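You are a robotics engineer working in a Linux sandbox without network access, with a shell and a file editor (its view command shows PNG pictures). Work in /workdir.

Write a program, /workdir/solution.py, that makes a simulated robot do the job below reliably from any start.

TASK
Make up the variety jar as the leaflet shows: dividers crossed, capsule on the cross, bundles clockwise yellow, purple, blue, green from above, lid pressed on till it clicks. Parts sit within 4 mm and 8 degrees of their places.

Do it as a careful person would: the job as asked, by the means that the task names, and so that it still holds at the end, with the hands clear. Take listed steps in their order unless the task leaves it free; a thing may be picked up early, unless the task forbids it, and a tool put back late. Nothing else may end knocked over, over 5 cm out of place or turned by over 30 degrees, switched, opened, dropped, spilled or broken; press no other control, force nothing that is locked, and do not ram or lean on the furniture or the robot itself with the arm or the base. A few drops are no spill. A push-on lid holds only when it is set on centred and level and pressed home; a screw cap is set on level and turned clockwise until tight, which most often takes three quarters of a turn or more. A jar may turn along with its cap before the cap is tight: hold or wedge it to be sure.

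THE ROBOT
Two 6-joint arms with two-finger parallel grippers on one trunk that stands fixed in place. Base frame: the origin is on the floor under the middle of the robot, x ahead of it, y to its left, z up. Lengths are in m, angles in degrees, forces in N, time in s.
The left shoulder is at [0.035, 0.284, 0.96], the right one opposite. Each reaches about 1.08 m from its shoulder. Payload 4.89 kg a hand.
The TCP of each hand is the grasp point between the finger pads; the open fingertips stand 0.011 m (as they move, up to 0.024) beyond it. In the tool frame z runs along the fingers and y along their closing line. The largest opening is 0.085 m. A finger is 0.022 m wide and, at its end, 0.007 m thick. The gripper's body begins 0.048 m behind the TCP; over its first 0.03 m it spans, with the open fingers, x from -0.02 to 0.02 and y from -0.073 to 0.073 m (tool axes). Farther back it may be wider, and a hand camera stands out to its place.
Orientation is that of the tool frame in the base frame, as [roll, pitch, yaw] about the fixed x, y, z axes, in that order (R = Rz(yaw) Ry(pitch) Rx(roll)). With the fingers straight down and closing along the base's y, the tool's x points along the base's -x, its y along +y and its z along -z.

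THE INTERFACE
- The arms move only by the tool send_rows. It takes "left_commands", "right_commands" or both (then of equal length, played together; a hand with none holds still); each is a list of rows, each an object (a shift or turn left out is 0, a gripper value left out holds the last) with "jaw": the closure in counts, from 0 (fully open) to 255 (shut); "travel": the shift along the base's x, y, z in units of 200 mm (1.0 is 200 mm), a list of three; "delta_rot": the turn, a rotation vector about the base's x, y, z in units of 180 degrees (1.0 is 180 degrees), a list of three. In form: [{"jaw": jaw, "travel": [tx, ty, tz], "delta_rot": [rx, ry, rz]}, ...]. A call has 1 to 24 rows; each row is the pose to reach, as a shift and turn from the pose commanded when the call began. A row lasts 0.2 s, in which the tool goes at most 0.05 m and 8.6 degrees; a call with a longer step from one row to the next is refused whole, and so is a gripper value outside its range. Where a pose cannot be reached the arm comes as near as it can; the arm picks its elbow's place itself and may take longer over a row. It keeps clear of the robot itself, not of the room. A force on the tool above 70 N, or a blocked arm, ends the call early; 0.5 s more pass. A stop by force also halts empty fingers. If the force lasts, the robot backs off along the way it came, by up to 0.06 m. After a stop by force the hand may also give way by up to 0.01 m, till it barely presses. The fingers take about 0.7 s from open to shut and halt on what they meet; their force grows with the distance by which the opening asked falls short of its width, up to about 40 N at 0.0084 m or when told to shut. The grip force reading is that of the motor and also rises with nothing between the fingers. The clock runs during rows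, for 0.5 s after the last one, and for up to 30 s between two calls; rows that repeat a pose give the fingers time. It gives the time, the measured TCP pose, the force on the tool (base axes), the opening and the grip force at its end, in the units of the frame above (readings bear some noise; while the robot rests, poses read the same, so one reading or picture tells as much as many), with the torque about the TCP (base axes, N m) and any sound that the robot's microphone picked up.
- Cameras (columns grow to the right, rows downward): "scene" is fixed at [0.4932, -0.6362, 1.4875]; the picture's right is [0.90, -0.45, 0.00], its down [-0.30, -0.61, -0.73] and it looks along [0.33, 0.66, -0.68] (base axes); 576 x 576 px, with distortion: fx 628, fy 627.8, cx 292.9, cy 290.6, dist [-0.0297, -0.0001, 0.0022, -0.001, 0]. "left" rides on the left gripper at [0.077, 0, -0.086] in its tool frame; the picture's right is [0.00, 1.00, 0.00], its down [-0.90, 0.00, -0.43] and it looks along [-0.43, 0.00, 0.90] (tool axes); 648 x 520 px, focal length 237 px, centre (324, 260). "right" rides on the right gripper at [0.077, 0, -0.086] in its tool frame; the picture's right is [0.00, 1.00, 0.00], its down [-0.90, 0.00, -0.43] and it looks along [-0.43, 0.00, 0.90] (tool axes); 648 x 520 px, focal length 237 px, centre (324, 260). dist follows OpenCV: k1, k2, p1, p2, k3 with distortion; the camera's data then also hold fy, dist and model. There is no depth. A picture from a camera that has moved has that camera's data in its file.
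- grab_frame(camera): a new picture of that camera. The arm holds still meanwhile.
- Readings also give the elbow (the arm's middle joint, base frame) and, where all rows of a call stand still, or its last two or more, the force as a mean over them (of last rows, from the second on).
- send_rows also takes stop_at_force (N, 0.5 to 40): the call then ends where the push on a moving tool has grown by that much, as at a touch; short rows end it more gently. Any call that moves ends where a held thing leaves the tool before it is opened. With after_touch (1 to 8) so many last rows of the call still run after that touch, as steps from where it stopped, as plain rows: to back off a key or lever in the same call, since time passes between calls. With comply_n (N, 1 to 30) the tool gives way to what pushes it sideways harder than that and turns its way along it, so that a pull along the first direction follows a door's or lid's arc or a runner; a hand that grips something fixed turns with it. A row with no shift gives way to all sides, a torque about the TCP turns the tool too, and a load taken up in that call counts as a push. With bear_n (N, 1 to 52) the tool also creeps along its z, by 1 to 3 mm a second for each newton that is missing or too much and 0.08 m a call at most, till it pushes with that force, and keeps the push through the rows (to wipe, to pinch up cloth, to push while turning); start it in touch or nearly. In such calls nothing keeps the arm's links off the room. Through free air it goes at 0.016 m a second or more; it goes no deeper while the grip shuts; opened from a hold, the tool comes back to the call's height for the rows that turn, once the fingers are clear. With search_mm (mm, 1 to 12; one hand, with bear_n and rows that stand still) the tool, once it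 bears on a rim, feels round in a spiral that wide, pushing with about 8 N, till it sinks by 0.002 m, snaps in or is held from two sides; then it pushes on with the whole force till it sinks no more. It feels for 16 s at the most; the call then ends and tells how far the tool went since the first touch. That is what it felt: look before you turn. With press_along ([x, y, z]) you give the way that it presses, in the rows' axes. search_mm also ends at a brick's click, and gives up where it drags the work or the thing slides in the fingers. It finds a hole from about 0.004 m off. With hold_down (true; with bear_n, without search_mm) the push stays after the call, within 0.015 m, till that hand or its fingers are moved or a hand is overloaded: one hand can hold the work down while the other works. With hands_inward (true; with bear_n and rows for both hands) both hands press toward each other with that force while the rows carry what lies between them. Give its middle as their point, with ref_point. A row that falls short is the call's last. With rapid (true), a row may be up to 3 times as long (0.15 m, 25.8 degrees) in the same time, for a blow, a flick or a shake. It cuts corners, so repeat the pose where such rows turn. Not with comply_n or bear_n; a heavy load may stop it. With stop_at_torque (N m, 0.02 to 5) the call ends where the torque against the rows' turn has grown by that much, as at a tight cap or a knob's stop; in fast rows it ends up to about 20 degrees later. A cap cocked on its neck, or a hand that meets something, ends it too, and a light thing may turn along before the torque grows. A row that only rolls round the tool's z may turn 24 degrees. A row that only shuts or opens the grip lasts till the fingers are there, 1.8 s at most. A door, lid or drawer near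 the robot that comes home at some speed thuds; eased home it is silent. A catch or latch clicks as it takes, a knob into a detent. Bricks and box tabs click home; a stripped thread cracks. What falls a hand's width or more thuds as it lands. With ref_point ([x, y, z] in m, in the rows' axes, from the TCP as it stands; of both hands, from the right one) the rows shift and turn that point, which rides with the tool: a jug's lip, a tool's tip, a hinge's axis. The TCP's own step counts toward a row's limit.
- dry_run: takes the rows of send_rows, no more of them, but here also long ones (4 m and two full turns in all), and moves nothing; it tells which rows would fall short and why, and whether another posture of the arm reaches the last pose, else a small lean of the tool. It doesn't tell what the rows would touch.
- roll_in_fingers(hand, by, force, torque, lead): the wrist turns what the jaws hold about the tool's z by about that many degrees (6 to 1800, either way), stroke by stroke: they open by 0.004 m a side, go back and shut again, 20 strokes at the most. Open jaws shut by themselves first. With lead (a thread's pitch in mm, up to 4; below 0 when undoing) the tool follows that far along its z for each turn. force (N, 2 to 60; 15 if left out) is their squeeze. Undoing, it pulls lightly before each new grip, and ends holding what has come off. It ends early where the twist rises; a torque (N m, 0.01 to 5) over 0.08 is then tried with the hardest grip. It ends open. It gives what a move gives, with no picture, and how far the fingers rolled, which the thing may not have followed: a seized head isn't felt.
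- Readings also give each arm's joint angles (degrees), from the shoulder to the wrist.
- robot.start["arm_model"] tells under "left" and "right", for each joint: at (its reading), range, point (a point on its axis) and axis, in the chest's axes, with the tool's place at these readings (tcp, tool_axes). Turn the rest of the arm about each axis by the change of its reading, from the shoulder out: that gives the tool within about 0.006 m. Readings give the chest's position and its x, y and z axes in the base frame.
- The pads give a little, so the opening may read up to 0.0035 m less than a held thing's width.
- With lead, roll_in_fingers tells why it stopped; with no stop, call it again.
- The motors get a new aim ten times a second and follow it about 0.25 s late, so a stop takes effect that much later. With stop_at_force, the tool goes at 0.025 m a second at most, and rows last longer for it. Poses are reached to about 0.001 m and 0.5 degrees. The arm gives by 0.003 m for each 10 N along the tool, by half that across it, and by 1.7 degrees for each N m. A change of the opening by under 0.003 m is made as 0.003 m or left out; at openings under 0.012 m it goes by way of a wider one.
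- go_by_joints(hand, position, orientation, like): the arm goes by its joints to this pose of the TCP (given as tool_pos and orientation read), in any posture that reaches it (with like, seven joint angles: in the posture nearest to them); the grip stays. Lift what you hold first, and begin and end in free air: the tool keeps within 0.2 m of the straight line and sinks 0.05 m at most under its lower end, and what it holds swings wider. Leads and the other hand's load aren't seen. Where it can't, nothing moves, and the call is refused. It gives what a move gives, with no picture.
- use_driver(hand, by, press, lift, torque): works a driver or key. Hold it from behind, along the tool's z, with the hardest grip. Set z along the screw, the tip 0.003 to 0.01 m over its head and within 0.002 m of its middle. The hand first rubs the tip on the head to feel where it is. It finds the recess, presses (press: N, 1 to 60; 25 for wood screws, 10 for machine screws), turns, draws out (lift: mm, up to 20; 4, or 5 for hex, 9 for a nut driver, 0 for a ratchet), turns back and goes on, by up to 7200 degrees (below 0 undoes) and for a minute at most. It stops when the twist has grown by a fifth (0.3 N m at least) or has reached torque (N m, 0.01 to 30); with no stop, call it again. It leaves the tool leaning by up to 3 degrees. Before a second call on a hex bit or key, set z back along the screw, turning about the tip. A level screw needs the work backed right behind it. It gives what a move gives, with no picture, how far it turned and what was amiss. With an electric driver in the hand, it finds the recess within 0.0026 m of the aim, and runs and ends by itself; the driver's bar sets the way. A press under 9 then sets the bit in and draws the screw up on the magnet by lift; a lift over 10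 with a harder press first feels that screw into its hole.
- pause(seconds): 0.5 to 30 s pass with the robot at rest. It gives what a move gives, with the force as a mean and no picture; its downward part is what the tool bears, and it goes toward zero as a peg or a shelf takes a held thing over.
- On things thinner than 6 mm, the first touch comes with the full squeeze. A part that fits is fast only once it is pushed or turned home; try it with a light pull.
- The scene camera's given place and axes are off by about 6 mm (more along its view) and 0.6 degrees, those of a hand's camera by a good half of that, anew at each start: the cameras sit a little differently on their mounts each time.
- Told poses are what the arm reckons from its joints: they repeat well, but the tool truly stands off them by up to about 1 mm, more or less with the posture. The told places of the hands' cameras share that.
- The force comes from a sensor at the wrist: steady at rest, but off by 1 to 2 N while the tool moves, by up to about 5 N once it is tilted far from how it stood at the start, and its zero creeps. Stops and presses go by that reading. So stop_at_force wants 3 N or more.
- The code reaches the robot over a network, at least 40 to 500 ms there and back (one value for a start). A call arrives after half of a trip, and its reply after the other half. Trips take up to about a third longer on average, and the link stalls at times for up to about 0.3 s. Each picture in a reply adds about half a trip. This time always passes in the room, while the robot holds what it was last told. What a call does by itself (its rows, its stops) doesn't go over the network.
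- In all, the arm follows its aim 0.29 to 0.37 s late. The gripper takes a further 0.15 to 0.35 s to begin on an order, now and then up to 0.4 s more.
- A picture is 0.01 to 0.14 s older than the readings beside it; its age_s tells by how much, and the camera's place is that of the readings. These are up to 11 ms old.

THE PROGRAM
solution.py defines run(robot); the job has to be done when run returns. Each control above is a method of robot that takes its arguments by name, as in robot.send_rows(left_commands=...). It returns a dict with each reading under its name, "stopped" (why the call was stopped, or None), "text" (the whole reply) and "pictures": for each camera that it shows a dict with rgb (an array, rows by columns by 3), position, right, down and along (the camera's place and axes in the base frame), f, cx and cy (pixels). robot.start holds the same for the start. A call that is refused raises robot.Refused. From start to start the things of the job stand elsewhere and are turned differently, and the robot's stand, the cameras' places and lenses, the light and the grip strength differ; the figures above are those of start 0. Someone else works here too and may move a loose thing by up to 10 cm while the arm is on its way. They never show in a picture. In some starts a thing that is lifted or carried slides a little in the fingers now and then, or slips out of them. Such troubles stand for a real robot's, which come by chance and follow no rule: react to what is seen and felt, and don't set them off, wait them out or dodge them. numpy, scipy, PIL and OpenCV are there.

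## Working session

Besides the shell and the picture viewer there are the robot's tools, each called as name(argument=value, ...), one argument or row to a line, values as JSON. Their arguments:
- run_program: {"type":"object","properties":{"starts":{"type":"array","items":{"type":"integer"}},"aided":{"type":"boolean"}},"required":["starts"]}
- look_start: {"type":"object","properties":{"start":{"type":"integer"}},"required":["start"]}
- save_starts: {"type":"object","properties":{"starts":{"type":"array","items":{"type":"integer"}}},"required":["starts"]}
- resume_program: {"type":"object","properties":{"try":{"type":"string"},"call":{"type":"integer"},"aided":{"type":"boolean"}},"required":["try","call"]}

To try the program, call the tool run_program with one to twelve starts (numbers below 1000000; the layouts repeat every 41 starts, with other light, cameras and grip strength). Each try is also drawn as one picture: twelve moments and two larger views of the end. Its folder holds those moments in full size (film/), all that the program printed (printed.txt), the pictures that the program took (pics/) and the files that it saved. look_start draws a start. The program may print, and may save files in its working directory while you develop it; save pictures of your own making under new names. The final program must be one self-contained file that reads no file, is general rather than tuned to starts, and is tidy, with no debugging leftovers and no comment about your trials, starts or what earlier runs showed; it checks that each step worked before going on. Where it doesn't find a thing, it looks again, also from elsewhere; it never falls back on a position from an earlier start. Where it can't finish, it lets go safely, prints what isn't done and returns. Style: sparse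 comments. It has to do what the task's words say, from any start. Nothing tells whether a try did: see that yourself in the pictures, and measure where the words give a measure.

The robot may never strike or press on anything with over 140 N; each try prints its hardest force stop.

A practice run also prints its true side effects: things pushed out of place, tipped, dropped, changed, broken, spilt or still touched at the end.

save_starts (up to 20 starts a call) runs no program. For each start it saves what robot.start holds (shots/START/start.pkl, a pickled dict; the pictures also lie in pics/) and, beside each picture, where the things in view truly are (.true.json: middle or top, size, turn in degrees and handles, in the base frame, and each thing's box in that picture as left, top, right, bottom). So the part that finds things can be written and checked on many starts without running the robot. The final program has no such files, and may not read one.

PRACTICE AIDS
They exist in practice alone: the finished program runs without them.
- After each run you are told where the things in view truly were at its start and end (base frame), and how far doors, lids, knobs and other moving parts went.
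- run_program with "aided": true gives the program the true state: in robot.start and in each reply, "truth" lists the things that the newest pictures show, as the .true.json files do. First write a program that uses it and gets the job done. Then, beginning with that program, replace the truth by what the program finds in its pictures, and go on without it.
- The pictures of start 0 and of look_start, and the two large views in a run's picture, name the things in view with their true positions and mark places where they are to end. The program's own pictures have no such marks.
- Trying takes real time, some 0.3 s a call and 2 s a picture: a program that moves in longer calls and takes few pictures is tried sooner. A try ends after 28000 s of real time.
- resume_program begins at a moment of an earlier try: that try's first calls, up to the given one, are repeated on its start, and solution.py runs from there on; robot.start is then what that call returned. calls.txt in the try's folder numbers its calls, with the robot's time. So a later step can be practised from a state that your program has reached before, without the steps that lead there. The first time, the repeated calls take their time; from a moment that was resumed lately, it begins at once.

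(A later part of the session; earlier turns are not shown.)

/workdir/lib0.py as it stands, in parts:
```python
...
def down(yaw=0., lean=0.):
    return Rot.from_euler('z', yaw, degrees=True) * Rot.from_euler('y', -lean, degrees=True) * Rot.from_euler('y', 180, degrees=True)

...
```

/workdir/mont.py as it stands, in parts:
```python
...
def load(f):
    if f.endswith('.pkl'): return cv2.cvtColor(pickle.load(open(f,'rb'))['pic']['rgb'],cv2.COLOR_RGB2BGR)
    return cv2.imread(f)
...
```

```bash
cd /workdir; cat > src/a_base.py <<'E'
"""Makes up the variety jar: crossed dividers, capsule, four bundles and the lid."""
import itertools
from dataclasses import dataclass, replace

import cv2
import numpy as np
from scipy.ndimage import gaussian_filter1d, map_coordinates
from scipy.optimize import least_squares
from scipy.spatial.transform import Rotation

UP = np.array([0.0, 0.0, 1.0])

# Heights above the floor and sizes of the parts, in m.
TABLE = 0.740
JAR_FLOOR, JAR_RIM, JAR_INNER, JAR_OUTER = 0.750, 0.888, 0.0525, 0.0545
HOLDER_TOP, HOLDER_RADIUS = 0.762, 0.072
CARD, CARD_TOP, CARD_SPACING = 0.101, 0.849, 0.060
CROSS_TOP = JAR_FLOOR + CARD
CAPSULE_RADIUS, CAPSULE_HEIGHT, CAPSULE_SLOT = 0.009, 0.024, 0.009
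BUNDLE_RADIUS, BUNDLE_HEIGHT, BUNDLE_TOP = 0.019, 0.110, 0.854
LID_RADIUS, LID_HEIGHT, KNOB_RADIUS = 0.0555, 0.034, 0.0128
LID_SEAT = 0.877
QUARTERS = {"purple": (1, 1), "blue": (1, -1), "green": (-1, -1), "yellow": (-1, 1)}

FULL_GAP = 0.0852
CRUISE = 0.96
REACH = 0.425 + 0.392


class Trouble(Exception):
    """A step could not be done."""


def unit(degrees):
    return np.array([np.cos(np.radians(degrees)), np.sin(np.radians(degrees))])


def bearing(vector):
    return np.degrees(np.arctan2(vector[1], vector[0]))


def wrap(degrees, period=360.0):
    return (degrees + period / 2) % period - period / 2


def point(xy, z):
    return np.array([xy[0], xy[1], z], float)


def turn(axis, degrees):
    return Rotation.from_euler(axis, degrees, degrees=True).as_matrix()


def attitude(heading, lean=0.0):
    """Fingers down, tipped by `lean` toward `heading` and closing across it."""
    return turn("z", heading) @ turn("y", 180 - lean)


def heading_of(axes):
    return bearing([axes[1, 1], -axes[0, 1]])


def tip_length(gap):
    """How far the fingertips stand beyond the TCP."""
    return np.sqrt(0.0575 ** 2 - (gap / 2 - 0.0057) ** 2) - 0.033


E
cat > src/b_shape.py <<'E'
def box_points(xs, ys, zs, spacing=0.007):
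    ticks = [np.linspace(a, b, 2 + int(abs(b - a) / spacing)) for a, b in (xs, ys, zs)]
    grid = np.stack(np.meshgrid(*ticks, indexing="ij"), -1)
    skin = np.ones(grid.shape[:3], bool)
    skin[1:-1, 1:-1, 1:-1] = False
    return grid[skin]


def gripper_points(gap):
    """Points on the outside of the gripper and its camera, in the tool frame."""
    tip, face = tip_length(gap), gap / 2
    knuckle = 0.062 + 0.011 * gap / FULL_GAP
    depths = [tip, tip - 0.007, tip - 0.008, tip - 0.047, tip - 0.056, -0.060, -0.078]
    across = [face + 0.007, face + 0.007, face + 0.013, face + 0.031, face + 0.036, knuckle, knuckle]
    along = [0.011, 0.011, 0.0135, 0.0135, 0.0135, 0.018, 0.020]
    parts = []
    for z in np.arange(tip, -0.079, -0.004):
        x, y = (np.interp(-z, np.negative(depths), v) for v in (along, across))
        parts.append(box_points((-x, x), (-y, y), (z, z), 0.012))
    ring = np.array([unit(a) for a in range(0, 360, 15)])
    parts += [np.c_[0.043 * ring, np.full(len(ring), z)] for z in np.arange(-0.074, -0.2, -0.012)]
    parts.append(box_points((0.060, 0.098), (-0.017, 0.017), (-0.115, -0.078), 0.012))
    parts.append(box_points((-0.062, -0.04), (-0.018, 0.018), (-0.125, -0.084), 0.012))
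    return np.unique(np.vstack(parts), axis=0)


def cylinder(centre, radius, top):
    return lambda p: np.maximum(np.hypot(*(p[:, :2] - centre).T) - radius, p[:, 2] - top)


def block(centre, yaw, half, top):
    axes = np.array([unit(yaw), unit(yaw + 90)]).T
    return lambda p: np.maximum((abs((p[:, :2] - centre) @ axes) - half).max(1), p[:, 2] - top)


def jar_wall(centre):
    return lambda p: np.maximum(JAR_INNER - np.hypot(*(p[:, :2] - centre).T), p[:, 2] - JAR_RIM)


def board(start, end, slope=29.0, top=1.01):
    """The leaflet, leaning away from the robot behind its lower edge."""
    length = np.linalg.norm(end - start)
    along = (end - start) / length
    front = np.array([-along[1], along[0]]) * np.sign(along[1])
    normal = point(front * np.cos(np.radians(slope)), np.sin(np.radians(slope)))
    return lambda p: np.max([(p - point(start, TABLE)) @ normal, p[:, 2] - top,
                             abs((p[:, :2] - start) @ along - length / 2) - length / 2], 0)


E
cat > src/c_hand.py <<'E'
class Hand:
    def __init__(self, robot, side):
        self.robot, self.side = robot, side
        self.inward = -1 if side == "left" else 1
        self.base = np.add(robot.start["chest position"], robot.start["arm_model"][side]["point"][0])
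        self.mount = np.zeros(6)
        self.read(robot.start)
        self.aim, self.aim_axes = self.position, self.axes

    def read(self, reply):
        self.position = np.array(reply[self.side + "_tool_pos"])
        self.axes = Rotation.from_euler("xyz", reply[self.side + "_orientation"], degrees=True).as_matrix()
        self.force = np.array(reply[self.side + "_force"])
        self.gap = reply[self.side + "_finger_gap"]
        self.heard = str(reply.get("heard") or "")

    def wrist(self, position, axes):
        """The reach to spare at a pose (below 0 if out of range) and the middles of the wrist's joints."""
        last = position - 0.242 * axes[:, 2]
        offset = (last - self.base)[:2]
        swing = bearing(offset) - self.inward * np.degrees(np.arcsin(min(1, 0.134 / np.hypot(*offset))))
        normal = point(unit(swing + 90), 0)
        link = np.cross(axes[:, 2], normal)
        middle = last - 0.1 * link / np.linalg.norm(link)
        first = middle - self.inward * 0.134 * normal
        twist = wrap(heading_of(axes) - swing)
        spare = REACH - np.linalg.norm(first - self.base)
        return (spare if abs(twist) < 160 and abs(twist + swing) < 178 else -1), np.array([last, middle, first])

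    def spare(self, position, axes):
        return self.wrist(position, axes)[0]

    def clearance(self, position, axes, shape, obstacles):
        points, joints = position + shape @ axes.T, self.wrist(position, axes)[1]
        return min(min(solid(points).min(), solid(joints).min() - 0.06) for solid in obstacles)

    def follow(self, poses, gap=None, **options):
        """Runs through the poses; False if the move was stopped."""
        for first in range(0, len(poses), 20):
            chunk = poses[first:first + 20]
            rows = [{"travel": ((p - self.aim) / 0.2).tolist(),
                     "delta_rot": (Rotation.from_matrix(r @ self.aim_axes.T).as_rotvec() / np.pi).tolist()}
                    for p, r in chunk]
            if gap is not None:
                for row in rows:
                    row["jaw"] = int(round(np.clip(255 * (1 - gap / FULL_GAP), 0, 255)))
            reply = self.robot.send_rows(**{self.side + "_commands": rows}, **options)
            self.read(reply)
            LOG(self, reply, chunk[-1], options)
            self.aim, self.aim_axes = chunk[-1]
            if reply["stopped"]:
                self.aim = self.position
                if np.linalg.norm(self.axes - self.aim_axes) > 0.02:
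                    self.aim_axes = self.axes
                return False
            if not options:
                miss = self.position - self.aim
                self.aim = self.aim + miss * (1.0 if np.linalg.norm(miss) > 0.003 else 0.25)
        return True

    def path(self, *goals, step=0.04):
        """Poses along straight legs; the heading turns without passing the wrist's stop."""
        poses, (p0, r0) = [], (self.aim, self.aim_axes)
        for p1, r1 in goals:
            swing = heading_of(r1) - heading_of(r0)
            rest = Rotation.from_matrix(turn("z", -swing) @ r1 @ r0.T).as_rotvec()
            angle = np.hypot(swing, np.degrees(np.linalg.norm(rest)))
            count = max(1, int(np.ceil(max(np.linalg.norm(p1 - p0) / step, angle / 7.5))))
            poses += [(p0 + (p1 - p0) * t, turn("z", swing * t) @ Rotation.from_rotvec(rest * t).as_matrix() @ r0)
                      for t in np.arange(1, count + 1) / count]
            p0, r0 = p1, r1
        return poses

    def move(self, position, axes=None, step=0.04, gap=None, **options):
        axes = self.aim_axes if axes is None else axes
        return self.follow(self.path((np.asarray(position, float), axes), step=step), gap, **options)

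    def shift(self, vector, **options):
        return self.move(self.aim + vector, **options)

    def grip(self, gap):
        self.follow([(self.aim, self.aim_axes)], gap)

    def within_reach(self, position, axes, spare=0.012):
        """The position, drawn toward the arm's base as far as need be."""
        inward = point((self.base - position)[:2], 0)
        for _ in range(40):
            if self.spare(position, axes) > spare:
                break
            position = position + 0.005 * inward / np.linalg.norm(inward)
        return position

    def travel(self, position, axes, level=CRUISE, gap=None):
        """Rises to `level`, crosses over and comes down to the pose."""
        legs = []
        if self.aim[2] < level - 0.002:
            legs.append((self.within_reach(point(self.aim, level), self.aim_axes), self.aim_axes))
        if position[2] < level - 0.002:
            legs.append((self.within_reach(point(position, level), axes), axes))
        return self.follow(self.path(*legs, (position, axes)), gap)

    def lower(self, z, force=4.0):
        """Goes down to the height, or till it touches; True if it got there freely."""
        rest = self.force[2]
        arrived = self.move(point(self.aim, z), step=0.02, stop_at_force=force)
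        return arrived and self.force[2] - rest < 0.75 * force

    def park(self):
        self.travel(np.array([0.45, -0.48 * self.inward, 1.1]), attitude(0), level=1.02, gap=FULL_GAP)


E
cat > src/d_plan.py <<'E'
@dataclass
class Grasp:
    """A way to take a part by its top and to set it into the jar."""
    hand: Hand
    heading: float
    lean: float
    offset: float
    depth: float
    width: float
    jar_heading: float = 0.0

    def pose(self, top, heading, tilt=np.eye(3)):
        """The tool's pose when the middle of the held part's top is at `top`."""
        axes = tilt @ attitude(heading, self.lean)
        inside = tilt @ point(self.offset * unit(heading), -self.depth)
        return top + inside - tip_length(self.width) * axes[:, 2], axes


def merit(hand, poses, shape, obstacles):
    """Rates poses, the first of them the lowest, by reach and clearance; None if they will not do."""
    spare = min(hand.spare(*pose) for pose in poses)
    if spare < 0.006:
        return None
    clear = hand.clearance(*poses[0], shape, obstacles)
    if clear < 0.003:
        return None
    return min(spare, 0.025) / 0.025 + 3 * min(clear, 0.014) / 0.014


def best_grasp(grasps, top, headings, opening, lift, obstacles, settings):
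    """Picks the grasp that suits both the taking and the setting down.

    `settings(grasp)` yields a heading in the jar, the poses needed there and the obstacles there.
    """
    shapes = [gripper_points(gap) for gap in (opening, grasps[0].width + 0.012)]
    best, best_score = None, -np.inf
    for grasp in grasps:
        ends = []
        for heading in headings:
            poses = [grasp.pose(top + rise * UP, heading) for rise in (0, lift)]
            ends.append((merit(grasp.hand, poses, shapes[0], obstacles), heading))
        takes = [(m - abs(h) / 400, h) for m, h in ends if m is not None]
        if not takes:
            continue
        ends = [(merit(grasp.hand, poses, shapes[1], solids), h) for h, poses, solids in settings(grasp)]
        sets = [(m - abs(h) / 400, h) for m, h in ends if m is not None]
        if not sets:
            continue
        score = max(takes)[0] + max(sets)[0] - abs(grasp.lean) / 30 - abs(grasp.offset) / 0.04
        if score > best_score:
            best, best_score = replace(grasp, heading=max(takes)[1], jar_heading=max(sets)[1]), score
    return best


E
cat > test_plan.py <<'E'
import pickle,json,time,types
src=''.join(open('src/'+f).read() for f in ['a_base.py','b_shape.py','c_hand.py','d_plan.py'])
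exec(src)
for s in range(20):
    T={}
    for c in ['scene','left','right']:
        for t in json.load(open(f'shots/{s}/pics/000_{c}.true.json'))['things']: T[(t['name'],tuple(t['centre']))]=t
    g=lambda n:[t for k,t in sorted(T.items()) if n in k[0]]
    robot=types.SimpleNamespace(start=pickle.load(open(f'shots/{s}/start.pkl','rb')))
    L,R=Hand(robot,'left'),Hand(robot,'right')
    jar=np.array(g('variety jar')[0]['centre'][:2]) if g('variety jar') else {11:np.array([.775,.03]),17:np.array([.775,-.12]),18:np.array([.775,-.02])}[s]
    xy=lambda t:np.array(t['centre'][:2])
    dv=g('slotted'); bs=g('small b'); lid=xy(g('lid')[0]); cap=xy(g('capsule')[0])
    sc=(xy(dv[0])+xy(dv[1]))/2
    fixed=[cylinder(jar,JAR_OUTER,JAR_RIM),cylinder(jar,HOLDER_RADIUS,HOLDER_TOP),lambda p:p[:,2]-TABLE+0.008,block(sc,dv[0]['yaw'],np.array([.06,.05]),.77)]
    bo=[cylinder(xy(b),.019,.854) for b in bs]; lo=[cylinder(lid,LID_RADIUS,.774)]
    t0=time.time(); out=[]
    def f(G): return '--' if G is None else f'{G.hand.side[0]} h{G.heading:.0f} l{G.lean} o{G.offset*1000:.0f} j{G.jar_heading:.0f}'
    for k,d in enumerate(dv):
        tilt=turn('y',-5.5) if k==0 else np.eye(3)
        def settings(G):
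            for h in ((-90,90) if k==0 else (0,)):
                foot=point(jar+[0.010*(k==0),0],JAR_FLOOR if k==0 else 0.766)
                yield h,[G.pose(foot+tilt@UP*CARD+UP*r,h,tilt) for r in (0,JAR_RIM+0.008-foot[2])],[jar_wall(jar)]
        G=best_grasp([Grasp(h,0,l,o,0.016,0.002) for h in (L,R) for l in range(-10,36,5) for o in (0,.008,.016,-.008)],point(xy(d),CARD_TOP),[d['yaw'],d['yaw']+180],0.03,0.035,fixed+bo+lo+([block(xy(dv[1]),d['yaw'],np.array([.05,.001]),.849)] if k==0 else []),settings)
        out.append('D:'+f(G))
    def settings(G):
        for h in range(-60,61,30):
            yield h,[G.pose(point(jar,z),h) for z in (0.866,0.925)],[jar_wall(jar)]
    G=best_grasp([Grasp(h,0,l,0,0.011,0.018) for h in (L,R) for l in range(-30,36,5)],point(cap,0.764),range(-165,180,15),0.04,0.06,fixed+bo+lo,settings); out.append('C:'+f(G))
    for i,(b,q) in enumerate(zip(bs,QUARTERS.values())):
        def settings(G):
            for h in range(-90,91,15):
                yield h,[G.pose(point(jar+0.022*np.array(q),z),h) for z in (0.915,1.006)],[cylinder(jar,JAR_OUTER,JAR_RIM)]
        G=best_grasp([Grasp(h,0,l,0,0.017,0.038) for h in (L,R) for l in range(0,36,5)],point(xy(b),0.854),range(-90,91,15),0.06,0.06,fixed+bo[i+1:]+lo,settings); out.append('B:'+f(G))
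    def settings(G):
        for h in range(-90,91,15):
            yield h,[G.pose(point(jar,z),h) for z in (0.911,0.94)],[cylinder(jar,JAR_OUTER,JAR_RIM)]
    G=best_grasp([Grasp(h,0,l,0,0.018,0.0255) for h in (L,R) for l in range(0,36,5)],point(lid,0.774),range(-90,91,15),0.05,0.06,fixed,settings); out.append('L:'+f(G))
    print(s,' | '.join(out),round(time.time()-t0,1))
E
python3 test_plan.py
```

```text
0 D:-- | D:l h-68 l0 o0 j0 | C:-- | B:r h0 l5 o0 j30 | B:r h0 l0 o0 j0 | B:r h0 l0 o0 j0 | B:r h0 l0 o0 j0 | L:l h0 l0 o0 j0 1.7
1 D:-- | D:l h-83 l0 o0 j0 | C:l h-15 l0 o0 j0 | B:r h0 l10 o0 j30 | B:r h0 l5 o0 j30 | B:r h0 l0 o0 j0 | B:r h0 l5 o0 j0 | L:l h0 l0 o0 j0 1.4
2 D:-- | D:l h66 l0 o0 j0 | C:l h-45 l10 o0 j0 | B:l h0 l5 o0 j0 | B:r h0 l0 o0 j0 | B:r h0 l0 o0 j0 | B:r h0 l0 o0 j0 | L:l h0 l0 o0 j0 1.6
3 D:-- | D:l h60 l0 o0 j0 | C:r h15 l10 o0 j0 | B:r h0 l5 o0 j30 | B:r h0 l0 o0 j0 | B:r h0 l0 o0 j0 | B:r h0 l0 o0 j0 | L:l h0 l0 o0 j0 1.6
4 D:-- | D:l h-72 l0 o0 j0 | C:l h0 l0 o0 j0 | B:r h0 l5 o0 j30 | B:r h0 l0 o0 j0 | B:r h0 l5 o0 j0 | B:r h0 l10 o0 j0 | L:l h0 l0 o0 j0 2.6
5 D:-- | D:l h-86 l0 o0 j0 | C:l h15 l0 o0 j0 | B:r h0 l5 o0 j30 | B:r h0 l0 o0 j0 | B:r h0 l0 o0 j0 | B:r h0 l0 o0 j0 | L:l h0 l0 o0 j0 1.8
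6 D:-- | D:l h-77 l0 o0 j0 | C:l h-150 l15 o0 j0 | B:l h0 l5 o0 j0 | B:l h0 l0 o0 j0 | B:r h0 l5 o0 j15 | B:r h0 l10 o0 j30 | L:l h0 l0 o0 j0 2.4
7 D:-- | D:r h-81 l-5 o-8 j0 | C:l h-120 l15 o0 j0 | B:r h0 l0 o0 j0 | B:r h0 l0 o0 j0 | B:r h0 l0 o0 j0 | B:r h0 l0 o0 j0 | L:l h0 l0 o0 j0 2.3
8 D:-- | D:l h-88 l0 o0 j0 | C:l h0 l0 o0 j0 | B:l h0 l0 o0 j0 | B:r h0 l5 o0 j30 | B:r h0 l0 o0 j0 | B:r h0 l5 o0 j0 | L:l h0 l0 o0 j0 2.3
9 D:-- | D:l h-79 l25 o16 j0 | C:l h0 l10 o0 j-30 | B:r h0 l20 o0 j0 | B:r h0 l15 o0 j0 | B:r h0 l5 o0 j15 | B:r h0 l10 o0 j15 | L:l h0 l10 o0 j-30 2.1
10 D:-- | D:l h-88 l0 o0 j0 | C:l h0 l0 o0 j0 | B:l h0 l0 o0 j0 | B:r h0 l5 o0 j30 | B:r h0 l0 o0 j0 | B:r h0 l5 o0 j0 | L:l h0 l0 o0 j0 2.2
11 D:-- | D:l h-78 l0 o0 j0 | C:r h-75 l-5 o0 j0 | B:l h0 l5 o0 j0 | B:r h0 l0 o0 j0 | B:r h0 l0 o0 j0 | B:r h0 l0 o0 j0 | L:l h0 l0 o0 j0 1.7
12 D:-- | D:l h71 l0 o0 j0 | C:l h0 l0 o0 j0 | B:r h0 l5 o0 j30 | B:r h0 l0 o0 j0 | B:r h0 l0 o0 j0 | B:r h0 l0 o0 j0 | L:l h0 l0 o0 j0 2.7
13 D:-- | D:r h-83 l0 o0 j0 | C:r h0 l0 o0 j0 | B:r h0 l0 o0 j0 | B:r h0 l0 o0 j0 | B:r h0 l0 o0 j0 | B:r h0 l0 o0 j0 | L:l h0 l0 o0 j0 1.5
14 D:-- | D:l h66 l10 o8 j0 | C:l h0 l5 o0 j0 | B:r h0 l10 o0 j0 | B:r h0 l5 o0 j15 | B:r h0 l0 o0 j0 | B:r h0 l0 o0 j0 | L:l h0 l5 o0 j0 1.6
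15 D:-- | D:l h73 l0 o0 j0 | C:l h0 l0 o0 j0 | B:r h0 l20 o0 j15 | B:l h-15 l10 o0 j0 | B:r h0 l5 o0 j15 | B:r h0 l10 o0 j30 | L:l h0 l0 o0 j0 2.1
16 D:-- | D:l h-68 l0 o0 j0 | C:l h0 l10 o0 j0 | B:l h-45 l15 o0 j0 | B:r h0 l15 o0 j15 | B:r h0 l10 o0 j0 | B:r h0 l15 o0 j0 | L:l h0 l0 o0 j0 3.3
17 D:-- | D:l h88 l10 o8 j0 | C:l h0 l5 o0 j-30 | B:r h0 l0 o0 j0 | B:r h0 l0 o0 j0 | B:r h0 l0 o0 j0 | B:r h0 l0 o0 j0 | L:r h0 l5 o0 j0 2.9
18 D:-- | D:l h-52 l0 o0 j0 | C:l h0 l0 o0 j0 | B:r h0 l0 o0 j0 | B:r h0 l0 o0 j0 | B:r h0 l0 o0 j0 | B:r h0 l0 o0 j0 | L:l h0 l0 o0 j0 2.5
19 D:-- | D:l h69 l0 o0 j0 | C:-- | B:r h0 l20 o0 j15 | B:r h0 l15 o0 j15 | B:r h0 l10 o0 j0 | B:r h0 l15 o0 j0 | L:l h0 l0 o0 j0 2.0
```

```bash
cd /workdir; sed -i 's/^            LOG(self, reply, chunk\[-1\], options)$/            LOG(self, reply, chunk[-1], options)  # dev/' src/c_hand.py
cat > src/f_job_aided.py <<'E'
class Job:
    def __init__(self, robot):
        self.robot = robot
        self.hands = [Hand(robot, "left"), Hand(robot, "right")]
        self.busy = list(self.hands)
        self.spots, self.card_yaw, self.jar, self.stand = {}, 0.0, None, None
        self.placed = []

    def use(self, hand):
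        for other in self.busy:
            if other is not hand:
                other.park()
        self.busy = [hand]

    def snap(self, hand, tag):
        o = self.robot.grab_frame(camera=hand.side)
        SAVE(hand, o, tag)
        self.note(o["truth"])
        return o["truth"]

    def note(self, T):
        for t in T:
            c = np.array(t["centre"][:2]); n = t["name"]
            if "variety jar" in n: self.jar = c
        for t in T:
            c = np.array(t["centre"][:2]); n = t["name"]
            if self.jar is not None and np.linalg.norm(c - self.jar) < 0.05: continue
            if "divider" in n and "slotted" in n:
                k = "first" if t["tilt"] < 90 else "second"
                if t["centre"][2] < 0.8: self.spots[k] = c; self.card_yaw = t["yaw"]
            if "capsule" in n and t["centre"][2] < .756: self.spots["capsule"] = c; self.cap_yaw = t["yaw"]
            if "copper lid" in n and t["centre"][2] < .76: self.spots["lid"] = c
            if "small bundle" in n and t["centre"][2] < .802:
                have = [q for q in QUARTERS if q in self.spots]
                near = min(have, key=lambda q: np.linalg.norm(self.spots[q] - c), default=None)
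                if near is not None and (np.linalg.norm(self.spots[near] - c) < 0.04 or len(have) + len([q for q in self.placed if q in QUARTERS]) == 4): self.spots[near] = c
                else: self.spots[[q for q in QUARTERS if q not in self.spots and q not in self.placed][0]] = c
        if "first" in self.spots and "second" in self.spots: self.stand = (self.spots["first"] + self.spots["second"]) / 2

    def obstacles(self, but):
        solids = [cylinder(self.jar, JAR_OUTER, JAR_RIM), cylinder(self.jar, HOLDER_RADIUS, HOLDER_TOP),
                  lambda p: p[:, 2] - TABLE + 0.008, block(self.stand, self.card_yaw, np.array([0.06, 0.05]), 0.77)]
        for name, xy in self.spots.items():
            if name == but: continue
            if name in QUARTERS: solids.append(cylinder(xy, BUNDLE_RADIUS, BUNDLE_TOP))
            if name == "lid": solids.append(cylinder(xy, LID_RADIUS, TABLE + LID_HEIGHT))
            if name in ("first", "second"): solids.append(block(xy, self.card_yaw, np.array([CARD / 2, 0.002]), CARD_TOP))
        return solids

    def view(self, hand, target, heading, lean, distance, slant):
        axes = attitude(heading, lean)
        eye = target + distance * point(-np.sin(np.radians(slant)) * unit(heading), np.cos(np.radians(slant)))
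        position = eye - axes @ np.array([0.077, 0, -0.086])
        position[2] = max(position[2], 0.935)
        self.use(hand)
        hand.travel(hand.within_reach(position, axes), axes, level=0.935)

    def survey(self):
        self.note(self.robot.start["truth"])
        for hand in self.hands:
            self.use(hand)
            for k, (x, y, z, h) in enumerate([(0.76, 0.30, 1.12, 0), (0.78, 0.06, 1.10, -10)]):
                hand.travel(np.array([x, -y * hand.inward, z]), attitude(-h * hand.inward, 50), gap=FULL_GAP)
                self.snap(hand, f"survey{k}")
            for k, (h, l, d, s) in enumerate([(0, 15, 0.15, 0), (80, 10, 0.15, -5), (-80, 10, 0.15, -5), (0, 0, 0.24, -20), (30, 35, 0.2, 30)]):
                self.view(hand, point(self.jar, JAR_RIM), h, l, d, s)
                self.snap(hand, f"cal{k}")

    def take(self, name, z, opening, plan, lift=0.06):
        for attempt in range(4):
            grasp = plan(point(self.spots[name], z))
            if grasp is None: raise Trouble("no plan " + name)
            print("plan", name, grasp.hand.side, grasp.heading, grasp.lean, grasp.offset, grasp.jar_heading)
            hand = grasp.hand
            self.use(hand)
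            before = self.spots[name]
            hand.travel(*grasp.pose(point(before, z + lift), grasp.heading), gap=opening)
            self.snap(hand, "pre_" + name)
            if np.linalg.norm(self.spots[name] - before) > 0.005:
                print("MOVED", name, before, self.spots[name]); continue
            top = point(self.spots[name], z)
            hand.move(*grasp.pose(top + (grasp.depth + 0.012) * UP, grasp.heading))
            if hand.lower(grasp.pose(top, grasp.heading)[0][2], 6):
                hand.grip(0)
                self.snap(hand, "grip_" + name)
                if abs(hand.gap - grasp.width) < max(0.0012, 0.1 * grasp.width):
                    hand.shift(lift * UP, step=0.02)
                    if abs(hand.gap - grasp.width) < max(0.0012, 0.1 * grasp.width):
                        self.pick_top = top
                        del self.spots[name]
                        return grasp
                    print("LOST on lift", name, hand.gap)
                    self.snap(hand, "lost_" + name)
                    continue
            print("MISSED", name, hand.gap)
            hand.grip(opening); hand.shift(lift * UP)
            self.snap(hand, "miss_" + name)
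        raise Trouble("take " + name)

    def carry(self, grasp, name, pose, level):
        hand = grasp.hand
        hand.travel(*pose, level=level)
        T = self.snap(hand, "over_" + name)
        held = min(T, key=lambda t: np.linalg.norm(np.array(t["centre"]) - hand.position))
        print("over", name, "gap", hand.gap, held["name"], held["centre"], held["tilt"], held["yaw"], "tcp", hand.position, "jar", self.jar)
        if abs(hand.gap - grasp.width) > max(0.0012, 0.1 * grasp.width): raise Trouble("lost " + name)
        return held

    def done(self, hand, name):
        self.placed.append(name)
        hand.move(hand.within_reach(point(hand.aim, max(0.945, hand.aim[2] + 0.03)), hand.aim_axes), step=0.015)
        self.view(hand, point(self.jar, JAR_RIM), 0, 15, 0.13, 0)
        T = self.snap(hand, "after_" + name)
        print("after", name, [(t["name"][-6:], np.round((np.array(t["centre"]) - point(self.jar, 0)) * 1000).astype(int).tolist(), t["tilt"], t["yaw"]) for t in T if np.linalg.norm(np.array(t["centre"][:2]) - self.jar) < 0.06 and "variety" not in t["name"]], self.jar)

    def card_grasp(self, name, settings):
        def plan(top):
            grasps = [Grasp(h, 0, l, o, 0.015, 0.002) for h in self.hands for l in range(-10, 36, 5) for o in (-0.008, 0, 0.008, 0.016)]
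            return best_grasp(grasps, top, [wrap(self.card_yaw), wrap(self.card_yaw + 180)], 0.03, 0.035, self.obstacles(name), settings)
        self.view(self.hands[0], point(self.stand, CARD_TOP), wrap(self.card_yaw + 90, 180) - 90, 10, 0.17, 0)
        self.snap(self.hands[0], "stand_" + name)
        return self.take(name, CARD_TOP, 0.03, plan, 0.04)

    def first_divider(self):
        tilt = turn("y", -4)
        def pose(grasp, heading, foot):
            return grasp.pose(point(self.jar + [0.010, 0], JAR_FLOOR) + tilt @ UP * (CARD + foot - JAR_FLOOR), heading, tilt)
        def settings(grasp):
            for h in (-90, 90):
                yield h, [pose(grasp, h, z) for z in (JAR_FLOOR + 0.002, JAR_RIM + 0.015)], [jar_wall(self.jar)]
        grasp = self.card_grasp("first", settings); hand = grasp.hand
        p = pose(grasp, grasp.jar_heading, JAR_RIM + 0.015)
        self.carry(grasp, "first", p, p[0][2])
        hand.move(*pose(grasp, grasp.jar_heading, JAR_RIM + 0.012))
        ok = hand.move(*pose(grasp, grasp.jar_heading, JAR_FLOOR + 0.002), step=0.02, stop_at_force=3)
        print("first down", ok, hand.position, hand.force)
        hand.grip(0.013)
        hand.shift(0.02 * UP, step=0.004)
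        self.done(hand, "first")

    def second_divider(self):
        def pose(grasp, foot, dx=0.0):
            return grasp.pose(point(self.jar + [dx, 0], foot + CARD), 0)
        def settings(grasp):
            yield 0, [pose(grasp, z) for z in (0.768, JAR_RIM + 0.015)], [jar_wall(self.jar)]
        grasp = self.card_grasp("second", settings); hand = grasp.hand
        p = pose(grasp, JAR_RIM + 0.015)
        self.carry(grasp, "second", p, p[0][2])
        hand.move(*pose(grasp, JAR_RIM + 0.012))
        goal = pose(grasp, 0.771)[0]
        for cycle in range(25):
            ok = hand.lower(goal[2], 3)
            print(" mesh", cycle, ok, round(hand.position[2] - goal[2] + 0.771, 4), hand.force)
            if hand.position[2] < goal[2] + 0.004: break
            z = hand.position[2] + 0.0008
            hand.follow([(point(goal[:2] + [dx, 0], z), hand.aim_axes) for dx in (0, -0.002, -0.004, -0.004, -0.002, 0, 0.002, 0.004, 0.004, 0.002, 0)])
        hand.grip(0.013)
        self.done(hand, "second")

    def capsule(self):
        def settings(grasp):
            for h in range(-45, 46, 45):
                yield h, [grasp.pose(point(self.jar, z), h) for z in (0.866, 0.925)], [jar_wall(self.jar)]
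        def plan(top):
            grasps = [Grasp(h, 0, l, 0, 0.011, 0.018) for h in self.hands for l in range(-20, 26, 5)]
            return best_grasp(grasps, top, range(-165, 180, 15), 0.04, 0.06, self.obstacles("capsule"), settings)
        grasp = self.take("capsule", TABLE + CAPSULE_HEIGHT, 0.04, plan); hand = grasp.hand
        T = self.snap(hand, "held_capsule")
        yaw = [t for t in T if "capsule" in t["name"]][0]["yaw"]
        h = wrap(grasp.heading - yaw - grasp.jar_heading, 90) + grasp.jar_heading
        self.carry(grasp, "capsule", grasp.pose(point(self.jar, 0.925), h), 0.96)
        hand.move(*grasp.pose(point(self.jar, 0.889), h))
        T = self.snap(hand, "near_capsule")
        print([(t["name"][-6:], t["centre"], t["yaw"], t["tilt"]) for t in T if "capsule" in t["name"] or "slotted" in t["name"]])
        cap = np.array([t for t in T if "capsule" in t["name"]][0]["centre"])
        dv = [t for t in T if "slotted" in t["name"]]
        cross = np.mean([t["centre"][:2] for t in dv], 0)
        dyaw = wrap(np.mean([wrap(t["yaw"], 90) for t in dv]) - [t for t in T if "capsule" in t["name"]][0]["yaw"], 90)
        home = hand.aim + point(cross - cap[:2], CROSS_TOP + 0.012 - cap[2])
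        hand.move(home + 0.004 * UP, turn("z", dyaw) @ hand.aim_axes)
        spots = sorted(itertools.product(np.arange(-4, 5) * 0.0005, repeat=2), key=lambda d: np.hypot(*d))
        for k, d in enumerate(spots[:40]):
            hand.move(home + point(d, 0.002))
            ok = hand.lower(home[2] - 0.008, 4)
            print(" peck", k, np.round(np.array(d) * 1000, 1), ok, np.round((hand.position - home) * 1000, 1), hand.force)
            if hand.position[2] < home[2] - 0.004: break
            hand.shift(0.002 * UP)
        hand.grip(0.028)
        self.done(hand, "capsule")

    def bundle(self, name):
        def pose(grasp, heading, top):
            return grasp.pose(point(self.jar + 0.022 * np.array(QUARTERS[name]), top), heading)
        def settings(grasp):
            for h in range(-90, 91, 15):
                yield h, [pose(grasp, h, z) for z in (0.915, 1.012)], [cylinder(self.jar, JAR_OUTER, JAR_RIM)]
        def plan(top):
            grasps = [Grasp(h, 0, l, 0, 0.017, 0.038) for h in self.hands for l in range(0, 36, 5)]
            return best_grasp(grasps, top, range(-90, 91, 15), 0.06, 0.06, self.obstacles(name), settings)
        grasp = self.take(name, BUNDLE_TOP, 0.06, plan); hand = grasp.hand
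        p = pose(grasp, grasp.jar_heading, 1.012)
        self.carry(grasp, name, p, p[0][2])
        hand.move(*pose(grasp, grasp.jar_heading, 1.010))
        ok = hand.lower(pose(grasp, grasp.jar_heading, 0.891 + grasp.depth + 0.011 * np.sin(np.radians(grasp.lean)))[0][2], 3)
        print("bundle down", ok, hand.position, hand.force)
        if not ok: raise Trouble("bundle")
        hand.grip(0.048)
        print("heard", hand.heard)
        self.done(hand, name)

    def lid(self):
        def settings(grasp):
            for h in range(-90, 91, 15):
                yield h, [grasp.pose(point(self.jar, z), h) for z in (0.911, 0.945)], [cylinder(self.jar, JAR_OUTER, JAR_RIM)]
        def plan(top):
            grasps = [Grasp(h, 0, l, 0, 0.018, 0.0255) for h in self.hands for l in range(0, 26, 5)]
            return best_grasp(grasps, top, range(-90, 91, 15), 0.05, 0.06, self.obstacles("lid"), settings)
        grasp = self.take("lid", TABLE + LID_HEIGHT, 0.05, plan); hand = grasp.hand
        self.carry(grasp, "lid", grasp.pose(point(self.jar, 0.945), grasp.jar_heading), 0.96)
        hand.move(*grasp.pose(point(self.jar, 0.938), grasp.jar_heading))
        seat = grasp.pose(point(self.jar, 0.911), grasp.jar_heading)[0][2]
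        for force in (3, 10, 18):
            ok = hand.lower(seat - 0.008, force)
            print("lid", force, ok, round(hand.position[2] - seat, 4), hand.force, hand.heard)
            if "snap" in hand.heard: break
        hand.grip(0.045)
        self.done(hand, "lid")

    def run(self):
        self.survey()
        self.first_divider()
        self.second_divider()
        try: self.capsule()
        except Trouble as e: print("TROUBLE", e)
        for name in QUARTERS:
            self.bundle(name)
        self.lid()
        self.use(None)


def run(robot):
    try:
        Job(robot).run()
    except Trouble as e:
        print("TROUBLE", e)
E
cat > src/z_dev.py <<'E'


import pickle as _pk
_n = [0]
def LOG(hand, reply, pose, options):
    s = reply["stopped"]
    if (s and "changed by as much" not in str(s)) or reply.get("heard"):
        print("   !", hand.side, s, reply.get("heard"), hand.position, hand.gap, "t", reply["t"])
def SAVE(hand, o, tag):
    _n[0] += 1
    pic = dict(o["pictures"][hand.side]); pic["png"] = cv2.imencode(".png", pic.pop("rgb"))[1]
    _pk.dump(dict(pic=pic, p=hand.position, R=hand.axes, gap=hand.gap, side=hand.side, mount=hand.mount, truth=o.get("truth"), t=o["t"] if "t" in o else None), open(f"{_n[0]:03d}_{hand.side}_{tag}.pkl", "wb"))
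E
cat src/a_base.py src/b_shape.py src/c_hand.py src/d_plan.py src/f_job_aided.py src/z_dev.py > solution.py; python3 -c "import solution"
```

```text
(no output)
```

run_program(
  starts=[2],
  aided=true,
)

```text
start 2: the program ran to its end; ended at 371 s after 221 calls; force stops 0; side effects: none; picture: runs/013_start2/film.png
truly, at the start (base frame, m): slotted divider middle [0.825, 0.289, 0.798], turned -114.0 degrees; slotted divider middle [0.88, 0.265, 0.798], turned -114.0 degrees; drying capsule middle [0.907, 0.021, 0.752], turned 67.0 degrees; small bundle middle [0.838, -0.222, 0.799], turned -79.0 degrees; small bundle middle [0.718, -0.181, 0.799], turned -67.0 degrees; small bundle middle [0.758, -0.262, 0.799], turned -55.0 degrees; small bundle middle [0.798, -0.141, 0.799], turned -43.0 degrees; knobbed copper lid middle [0.686, 0.18, 0.757], turned 73.0 degrees; bundle tray middle [0.778, -0.201, 0.748], turned -64.0 degrees; variety jar middle [0.775, 0.03, 0.817], turned -90.0 degrees
truly, at the end (base frame, m): slotted divider middle [0.776, 0.03, 0.8], turned -93.0 degrees; slotted divider middle [0.776, 0.03, 0.8], turned 177.0 degrees; small bundle middle [0.798, 0.007, 0.805], turned -66.0 degrees; small bundle middle [0.753, 0.008, 0.805], turned -59.0 degrees; small bundle middle [0.755, 0.052, 0.805], turned -41.0 degrees; knobbed copper lid middle [0.776, 0.029, 0.894], turned 72.0 degrees
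798, 0.052, 0.956] 0 -49.0 tcp [0.7958 0.0499 1.0172] jar [0.776 0.029]
bundle down True [0.7967 0.0503 0.9148] [0.  0.3 1.2]
heard 
after purple [('ivider', [0, 0, 800], 0, -93.0), ('ivider', [0, 1, 800], 180, 178.0), ('apsule', [0, 1, 854], 0, 87.0), ('bundle', [23, 23, 805], 0, -48.0)] [0.776 0.029]
plan blue right 0 0 0 0
over blue gap 0.0381 small bundle [0.798, 0.007, 0.957] 0 -67.0 tcp [0.7979 0.0075 1.0179] jar [0.776 0.029]
bundle down True [0.7981 0.007  0.9136] [-0.3  0.3  0.4]
heard 
after blue [('ivider', [0, 0, 800], 0, -93.0), ('ivider', [0, 1, 800], 180, 178.0), ('apsule', [0, 1, 854], 0, 87.0), ('bundle', [23, 23, 805], 0, -48.0), ('bundle', [22, -22, 805], 0, -66.0)] [0.776 0.029]
plan green right 0 0 0 0
over green gap 0.0371 small bundle [0.753, 0.007, 0.957] 0 -55.0 tcp [0.7533 0.0067 1.018 ] jar [0.776 0.029]
bundle down True [0.7543 0.0072 0.9137] [1.5 0.8 1. ]
heard 
after green [('ivider', [0, 0, 800], 0, -93.0), ('ivider', [0, 1, 800], 180, 178.0), ('apsule', [0, 1, 854], 0, 87.0), ('bundle', [23, 23, 805], 0, -48.0), ('bundle', [22, -22, 805], 0, -66.0), ('bundle', [-22, -22, 805], 0, -59.0)] [0.776 0.029]
plan yellow right 0 0 0 0
over yellow gap 0.0381 small bundle [0.755, 0.05, 0.957] 0 -43.0 tcp [0.7539 0.0509 1.0177] jar [0.776 0.029]
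bundle down True [0.7544 0.0513 0.9141] [0.6 0.7 0.3]
heard 
after yellow [('ivider', [0, 0, 800], 0, -93.0), ('ivider', [0, 1, 800], 180, 178.0), ('apsule', [0, 1, 854], 0, 87.0), ('bundle', [23, 23, 805], 0, -48.0), ('bundle', [22, -22, 805], 0, -66.0), ('bundle', [-22, -22, 805], 0, -59.0), ('bundle', [-21, 22, 805], 0, -41.0)] [0.776 0.029]
plan lid left 0 0 0 0
MOVED lid [0.686 0.18 ] [0.693 0.212]
plan lid left 0 0 0 0
MOVED lid [0.693 0.212] [0.707 0.275]
plan lid left 0 0 0 0
over lid gap 0.0255 knobbed copper lid [0.776, 0.029, 0.928] 0 72.0 tcp [0.7757 0.0287 0.9507] jar [0.776 0.029]
lid 3 False 0.0008 [-0.1  0.   1.4] 
   ! left stopped in row 1 (left hand): the force on the tool changed by as much as was asked; the commanded pose now lies on the row's line, as far along as the tool got snap [0.7759 0.0292 0.9169] 0.0255 t 362.1
lid 10 False -0.0002 [-0.5 -0.1 -0.7] snap
after lid [('ivider', [0, 1, 800], 0, -93.0), ('ivider', [0, 1, 800], 180, 177.0), ('apsule', [0, 1, 854], 0, 87.0), ('bundle', [23, 24, 805], 0, -48.0), ('bundle', [22, -22, 805], 0, -66.0), ('bundle', [-23, -21, 805], 0, -59.0), ('bundle', [-21, 23, 805], 0, -41.0), ('er lid', [0, 0, 894], 0, 72.0)] [0.776 0.029]
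```

```bash
cd /workdir; head -60 runs/013_start2/printed.txt | cut -c1-260; ls runs/013_start2 | tr '\n' ' '
```

```text
plan first left 66.0 0 0 90
over first gap 0.002 slotted divider [0.77, 0.028, 0.953] 4 -90.0 tcp [0.766  0.0292 1.0129] jar [0.775 0.03 ]
first down True [0.7776 0.0304 0.8618] [-0.5  0.1 -0.1]
after first [('ivider', [-3, 0, 799], 14, -90.0)] [0.775 0.029]
plan second left 66.0 0 0 0
over second gap 0.002 slotted divider [0.775, 0.029, 0.953] 180 -180.0 tcp [0.7751 0.0294 1.0131] jar [0.775 0.029]
 mesh 0 False 0.7917 [-0.2 -0.1  0.3]
 mesh 1 False 0.7913 [0.3 0.3 0.9]
 mesh 2 False 0.7911 [-0.3  0.  -0.1]
 mesh 3 False 0.7912 [ 0.3 -0.1  0.3]
 mesh 4 False 0.7911 [0.  0.1 0.4]
 mesh 5 False 0.7914 [-0.2  0.1  0.1]
 mesh 6 False 0.7915 [-0.4 -0.1 -0.1]
 mesh 7 False 0.7911 [0.5 0.  0.4]
 mesh 8 False 0.7913 [0.3 0.1 0. ]
 mesh 9 False 0.7913 [ 0.  -0.1  0. ]
 mesh 10 False 0.7914 [0.6 0.1 0.2]
 mesh 11 False 0.7913 [0.2 0.  0.4]
 mesh 12 False 0.7911 [0.  0.  0.3]
 mesh 13 False 0.7911 [0.8 0.7 0.1]
 mesh 14 False 0.7912 [-0.1  0.5  0.4]
 mesh 15 False 0.7912 [0.1 0.3 0.1]
 mesh 16 False 0.7912 [0.1 0.3 0.5]
 mesh 17 False 0.7914 [0.1 0.2 0.3]
 mesh 18 False 0.7913 [0.4 0.6 0.2]
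 mesh 19 False 0.7911 [-0.1  0.1  0.4]
 mesh 20 False 0.7912 [-0.2  0.2  0.5]
 mesh 21 False 0.791 [0.2 0.1 0.6]
 mesh 22 False 0.7913 [ 0.1  0.3 -0.1]
 mesh 23 False 0.7911 [-0.1 -0.2 -0.1]
 mesh 24 False 0.7912 [0.  0.2 0.2]
after second [('ivider', [-2, 0, 799], 15, -90.0), ('ivider', [-2, 0, 842], 179, 180.0)] [0.776 0.029]
plan capsule left -45 10 0 0
over capsule gap 0.018 drying capsule [0.776, 0.029, 0.913] 0 90.0 tcp [0.7719 0.0302 0.9379] jar [0.776 0.029]
[('ivider', [0.777, 0.029, 0.799], -90.0, 12), ('ivider', [0.777, 0.028, 0.835], 180.0, 178), ('apsule', [0.778, 0.028, 0.888], 90.0, 1)]
 peck 0 [0. 0.] True [ -0.7   0.8 -12.4] [-0.4  0.3  0.3]
after capsule [('ivider', [0, 0, 800], 0, -93.0), ('ivider', [0, 1, 800], 180, 178.0), ('apsule', [0, 1, 854], 0, 87.0)] [0.776 0.029]
plan purple right 0 5 0 30
over purple gap 0.0371 small bundle [0.798, 0.052, 0.956] 0 -49.0 tcp [0.7958 0.0499 1.0172] jar [0.776 0.029]
bundle down True [0.7967 0.0503 0.9148] [0.  0.3 1.2]
heard 
after purple [('ivider', [0, 0, 800], 0, -93.0), ('ivider', [0, 1, 800], 180, 178.0), ('apsule', [0, 1, 854], 0, 87.0), ('bundle', [23, 23, 805], 0, -48.0)] [0.776 0.029]
plan blue right 0 0 0 0
over blue gap 0.0381 small bundle [0.798, 0.007, 0.957] 0 -67.0 tcp [0.7979 0.0075 1.0179] jar [0.776 0.029]
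bundle down True [0.7981 0.007  0.9136] [-0.3  0.3  0.4]
heard 
after blue [('ivider', [0, 0, 800], 0, -93.0), ('ivider', [0, 1, 800], 180, 178.0), ('apsule', [0, 1, 854], 0, 87.0), ('bundle', [23, 23, 805], 0, -48.0), ('bundle', [22, -22, 805], 0, -66.0)] [0.776 0.029]
plan green right 0 0 0 0
over green gap 0.0371 small bundle [0.753, 0.007, 0.957] 0 -55.0 tcp [0.7533 0.0067 1.018 ] jar [0.776 0.029]
bundle down True [0.7543 0.0072 0.9137] [1.5 0.8 1. ]
heard 
after green [('ivider', [0, 0, 800], 0, -93.0), ('ivider', [0, 1, 800], 180, 178.0), ('apsule', [0, 1, 854], 0, 87.0), ('bundle', [23, 23, 805], 0, -48.0), ('bundle', [22, -22, 805], 0, -66.0), ('bundle', [-22, -22, 805], 0, -59.0)] [0.776 0.029]
plan yellow right 0 0 0 0
over yellow gap 0.0381 small bundle [0.755, 0.05, 0.957] 0 -43.0 tcp [0.7539 0.0509 1.0177] jar [0.776 0.029]
bundle down True [0.7544 0.0513 0.9141] [0.6 0.7 0.3]
heard 
after yellow [('ivider', [0, 0, 800], 0, -93.0), ('ivider', [0, 1, 800], 180, 178.0), ('apsule', [0, 1, 854], 0, 87.0), ('bundle', [23, 23, 805], 0, -48.0), ('bundle', [22, -22, 805], 0, -66.0), ('bundle', [-22, -22, 805], 0, -59.0), ('bundle', [-21, 22, 805],
plan lid left 0 0 0 0
MOVED lid [0.686 0.18 ] [0.693 0.212]
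plan lid left 0 0 0 0
001_left_survey0.pkl 002_left_survey1.pkl 003_left_cal0.pkl 004_left_cal1.pkl 005_left_cal2.pkl 006_left_cal3.pkl 007_left_cal4.pkl 008_right_survey0.pkl 009_right_survey1.pkl 010_right_cal0.pkl 011_right_cal1.pkl 012_right_cal2.pkl 013_right_cal3.pkl 014_right_cal4.pkl 015_left_stand_first.pkl 016_left_pre_first.pkl 017_left_grip_first.pkl 018_left_over_first.pkl 019_left_after_first.pkl 020_left_stand_second.pkl 021_left_pre_second.pkl 022_left_grip_second.pkl 023_left_over_second.pkl 024_left_after_second.pkl 025_left_pre_capsule.pkl 026_left_grip_capsule.pkl 027_left_held_capsule.pkl 028_left_over_capsule.pkl 029_left_near_capsule.pkl 030_left_after_capsule.pkl 031_right_pre_purple.pkl 032_right_grip_purple.pkl 033_right_over_purple.pkl 034_right_after_purple.pkl 035_right_pre_blue.pkl 036_right_grip_blue.pkl 037_right_over_blue.pkl 038_right_after_blue.pkl 039_right_pre_green.pkl 040_right_grip_green.pkl 041_right_over_green.pkl 042_right_after_green.pkl 043_right_pre_yellow.pkl 044_right_grip_yellow.pkl 045_right_over_yellow.pkl 046_right_after_yellow.pkl 047_left_pre_lid.pkl 048_left_pre_lid.pkl 049_left_pre_lid.pkl 050_left_grip_lid.pkl 051_left_over_lid.pkl 052_left_after_lid.pkl calls.txt film film.png pics printed.txt solution.py 
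```

View /workdir/runs/013_start2/film.png

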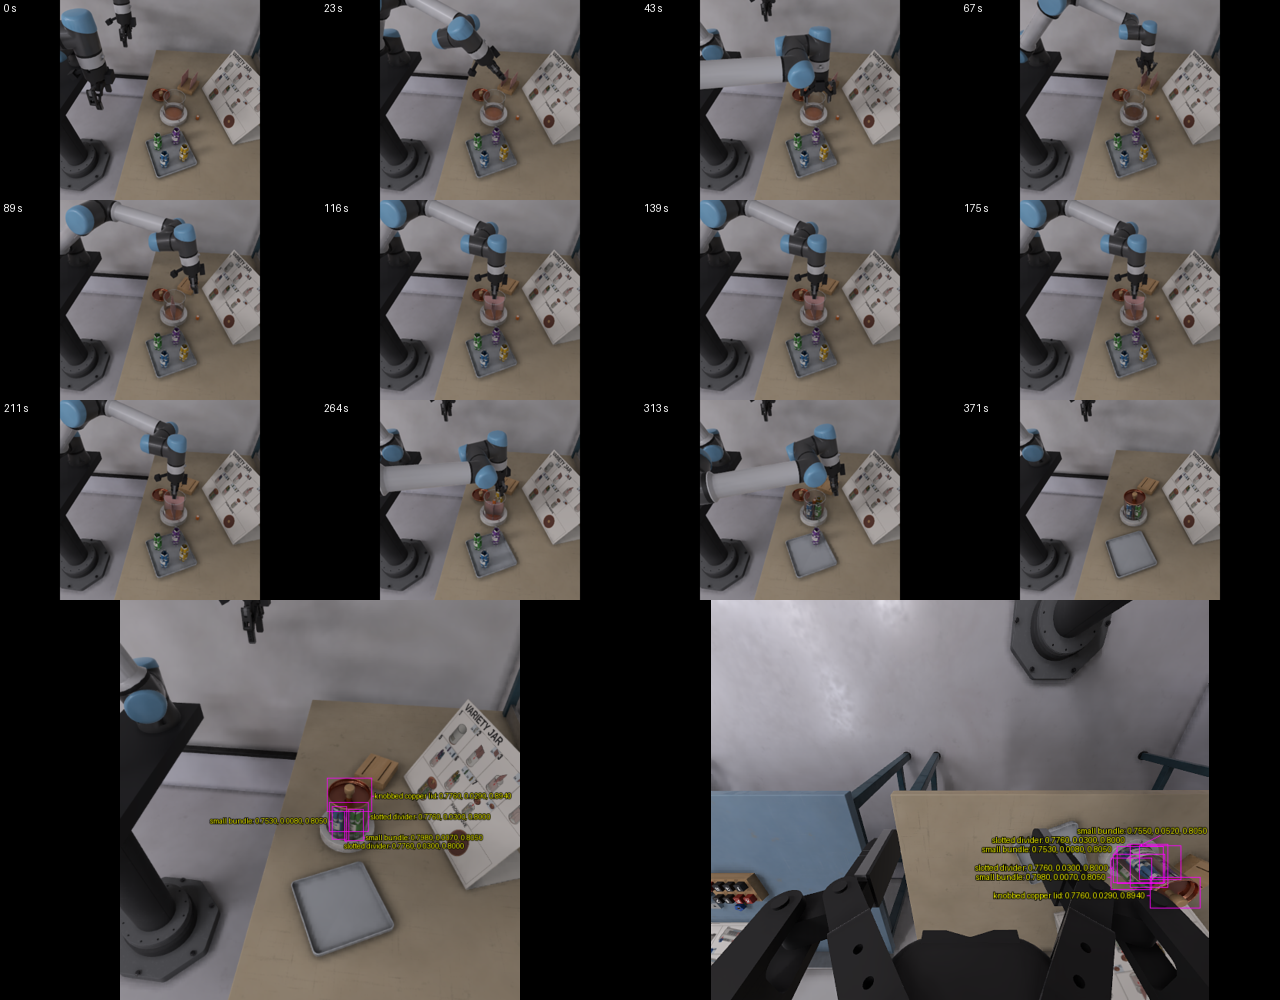

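```bash
cd /workdir; sed -n 48,66p runs/013_start2/calls.txt | cut -c1-200; sed -n 108,135p runs/013_start2/calls.txt | cut -c1-200
```

```text
48 82.0 s send_rows
49 83.9 s send_rows
50 85.6 s send_rows
51 88.9 s send_rows
52 89.0 s grab_frame
53 93.0 s send_rows
54 93.1 s grab_frame
55 98.0 s send_rows
56 100.4 s send_rows
57 100.4 s grab_frame
58 101.4 s send_rows
59 103.2 s send_rows
60 105.0 s send_rows
61 105.0 s grab_frame
62 106.4 s send_rows
63 109.6 s send_rows
64 109.7 s grab_frame
65 110.6 s send_rows
66 116.0 s send_rows
108 199.9 s send_rows
109 202.9 s send_rows
110 204.1 s send_rows
111 207.0 s send_rows
112 208.1 s send_rows
113 211.0 s send_rows
114 212.1 s send_rows
115 215.0 s send_rows
116 216.7 s send_rows
117 218.0 s send_rows
118 219.4 s send_rows
119 219.4 s grab_frame
120 222.9 s send_rows
121 223.0 s grab_frame
122 223.9 s send_rows
123 225.6 s send_rows
124 227.1 s send_rows
125 227.2 s grab_frame
126 228.8 s send_rows
127 228.8 s grab_frame
128 231.6 s send_rows
129 231.7 s grab_frame
130 232.7 s send_rows
131 232.7 s grab_frame
132 233.7 s send_rows
133 234.6 s send_rows
134 235.5 s send_rows
135 236.8 s send_rows
```

```bash
cd /workdir; cat > src/x_exp.py <<'E'

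def mk(robot, side):
    if "arm_model" not in robot.start:
        robot.start["arm_model"] = {"left": {"point": [[0.06, 0.42, 0]]}, "right": {"point": [[0.06, -0.42, 0]]}}
    return Hand(robot, side)
def tr(robot, cam="left", names=("slotted", "variety", "capsule")):
    T = robot.grab_frame(camera=cam)["truth"]
    return [(t["name"][-4:], np.round(np.array(t["centre"]) * 1000).astype(int).tolist(), t["tilt"], t["yaw"]) for t in T if any(n in t["name"] for n in names)]
E
cat > exp.py <<'E'
def run(robot):
    h = mk(robot, "left")
    print(h.position, h.force, tr(robot, names=("slotted","variety")))
    z0 = h.position[2]
    for k in range(1, 12):
        ok = h.move(point(h.aim, z0 - 0.001 * k))
        o = robot.pause(seconds=1.0); h.read(o)
        print(k, np.round(h.position[2] - z0, 4), h.force, tr(robot, names=("slotted","variety")))
        if h.force[2] > 16: break
E
cat src/a_base.py src/b_shape.py src/c_hand.py src/d_plan.py src/z_dev.py src/x_exp.py exp.py > solution.py
```

```text
(no output)
```

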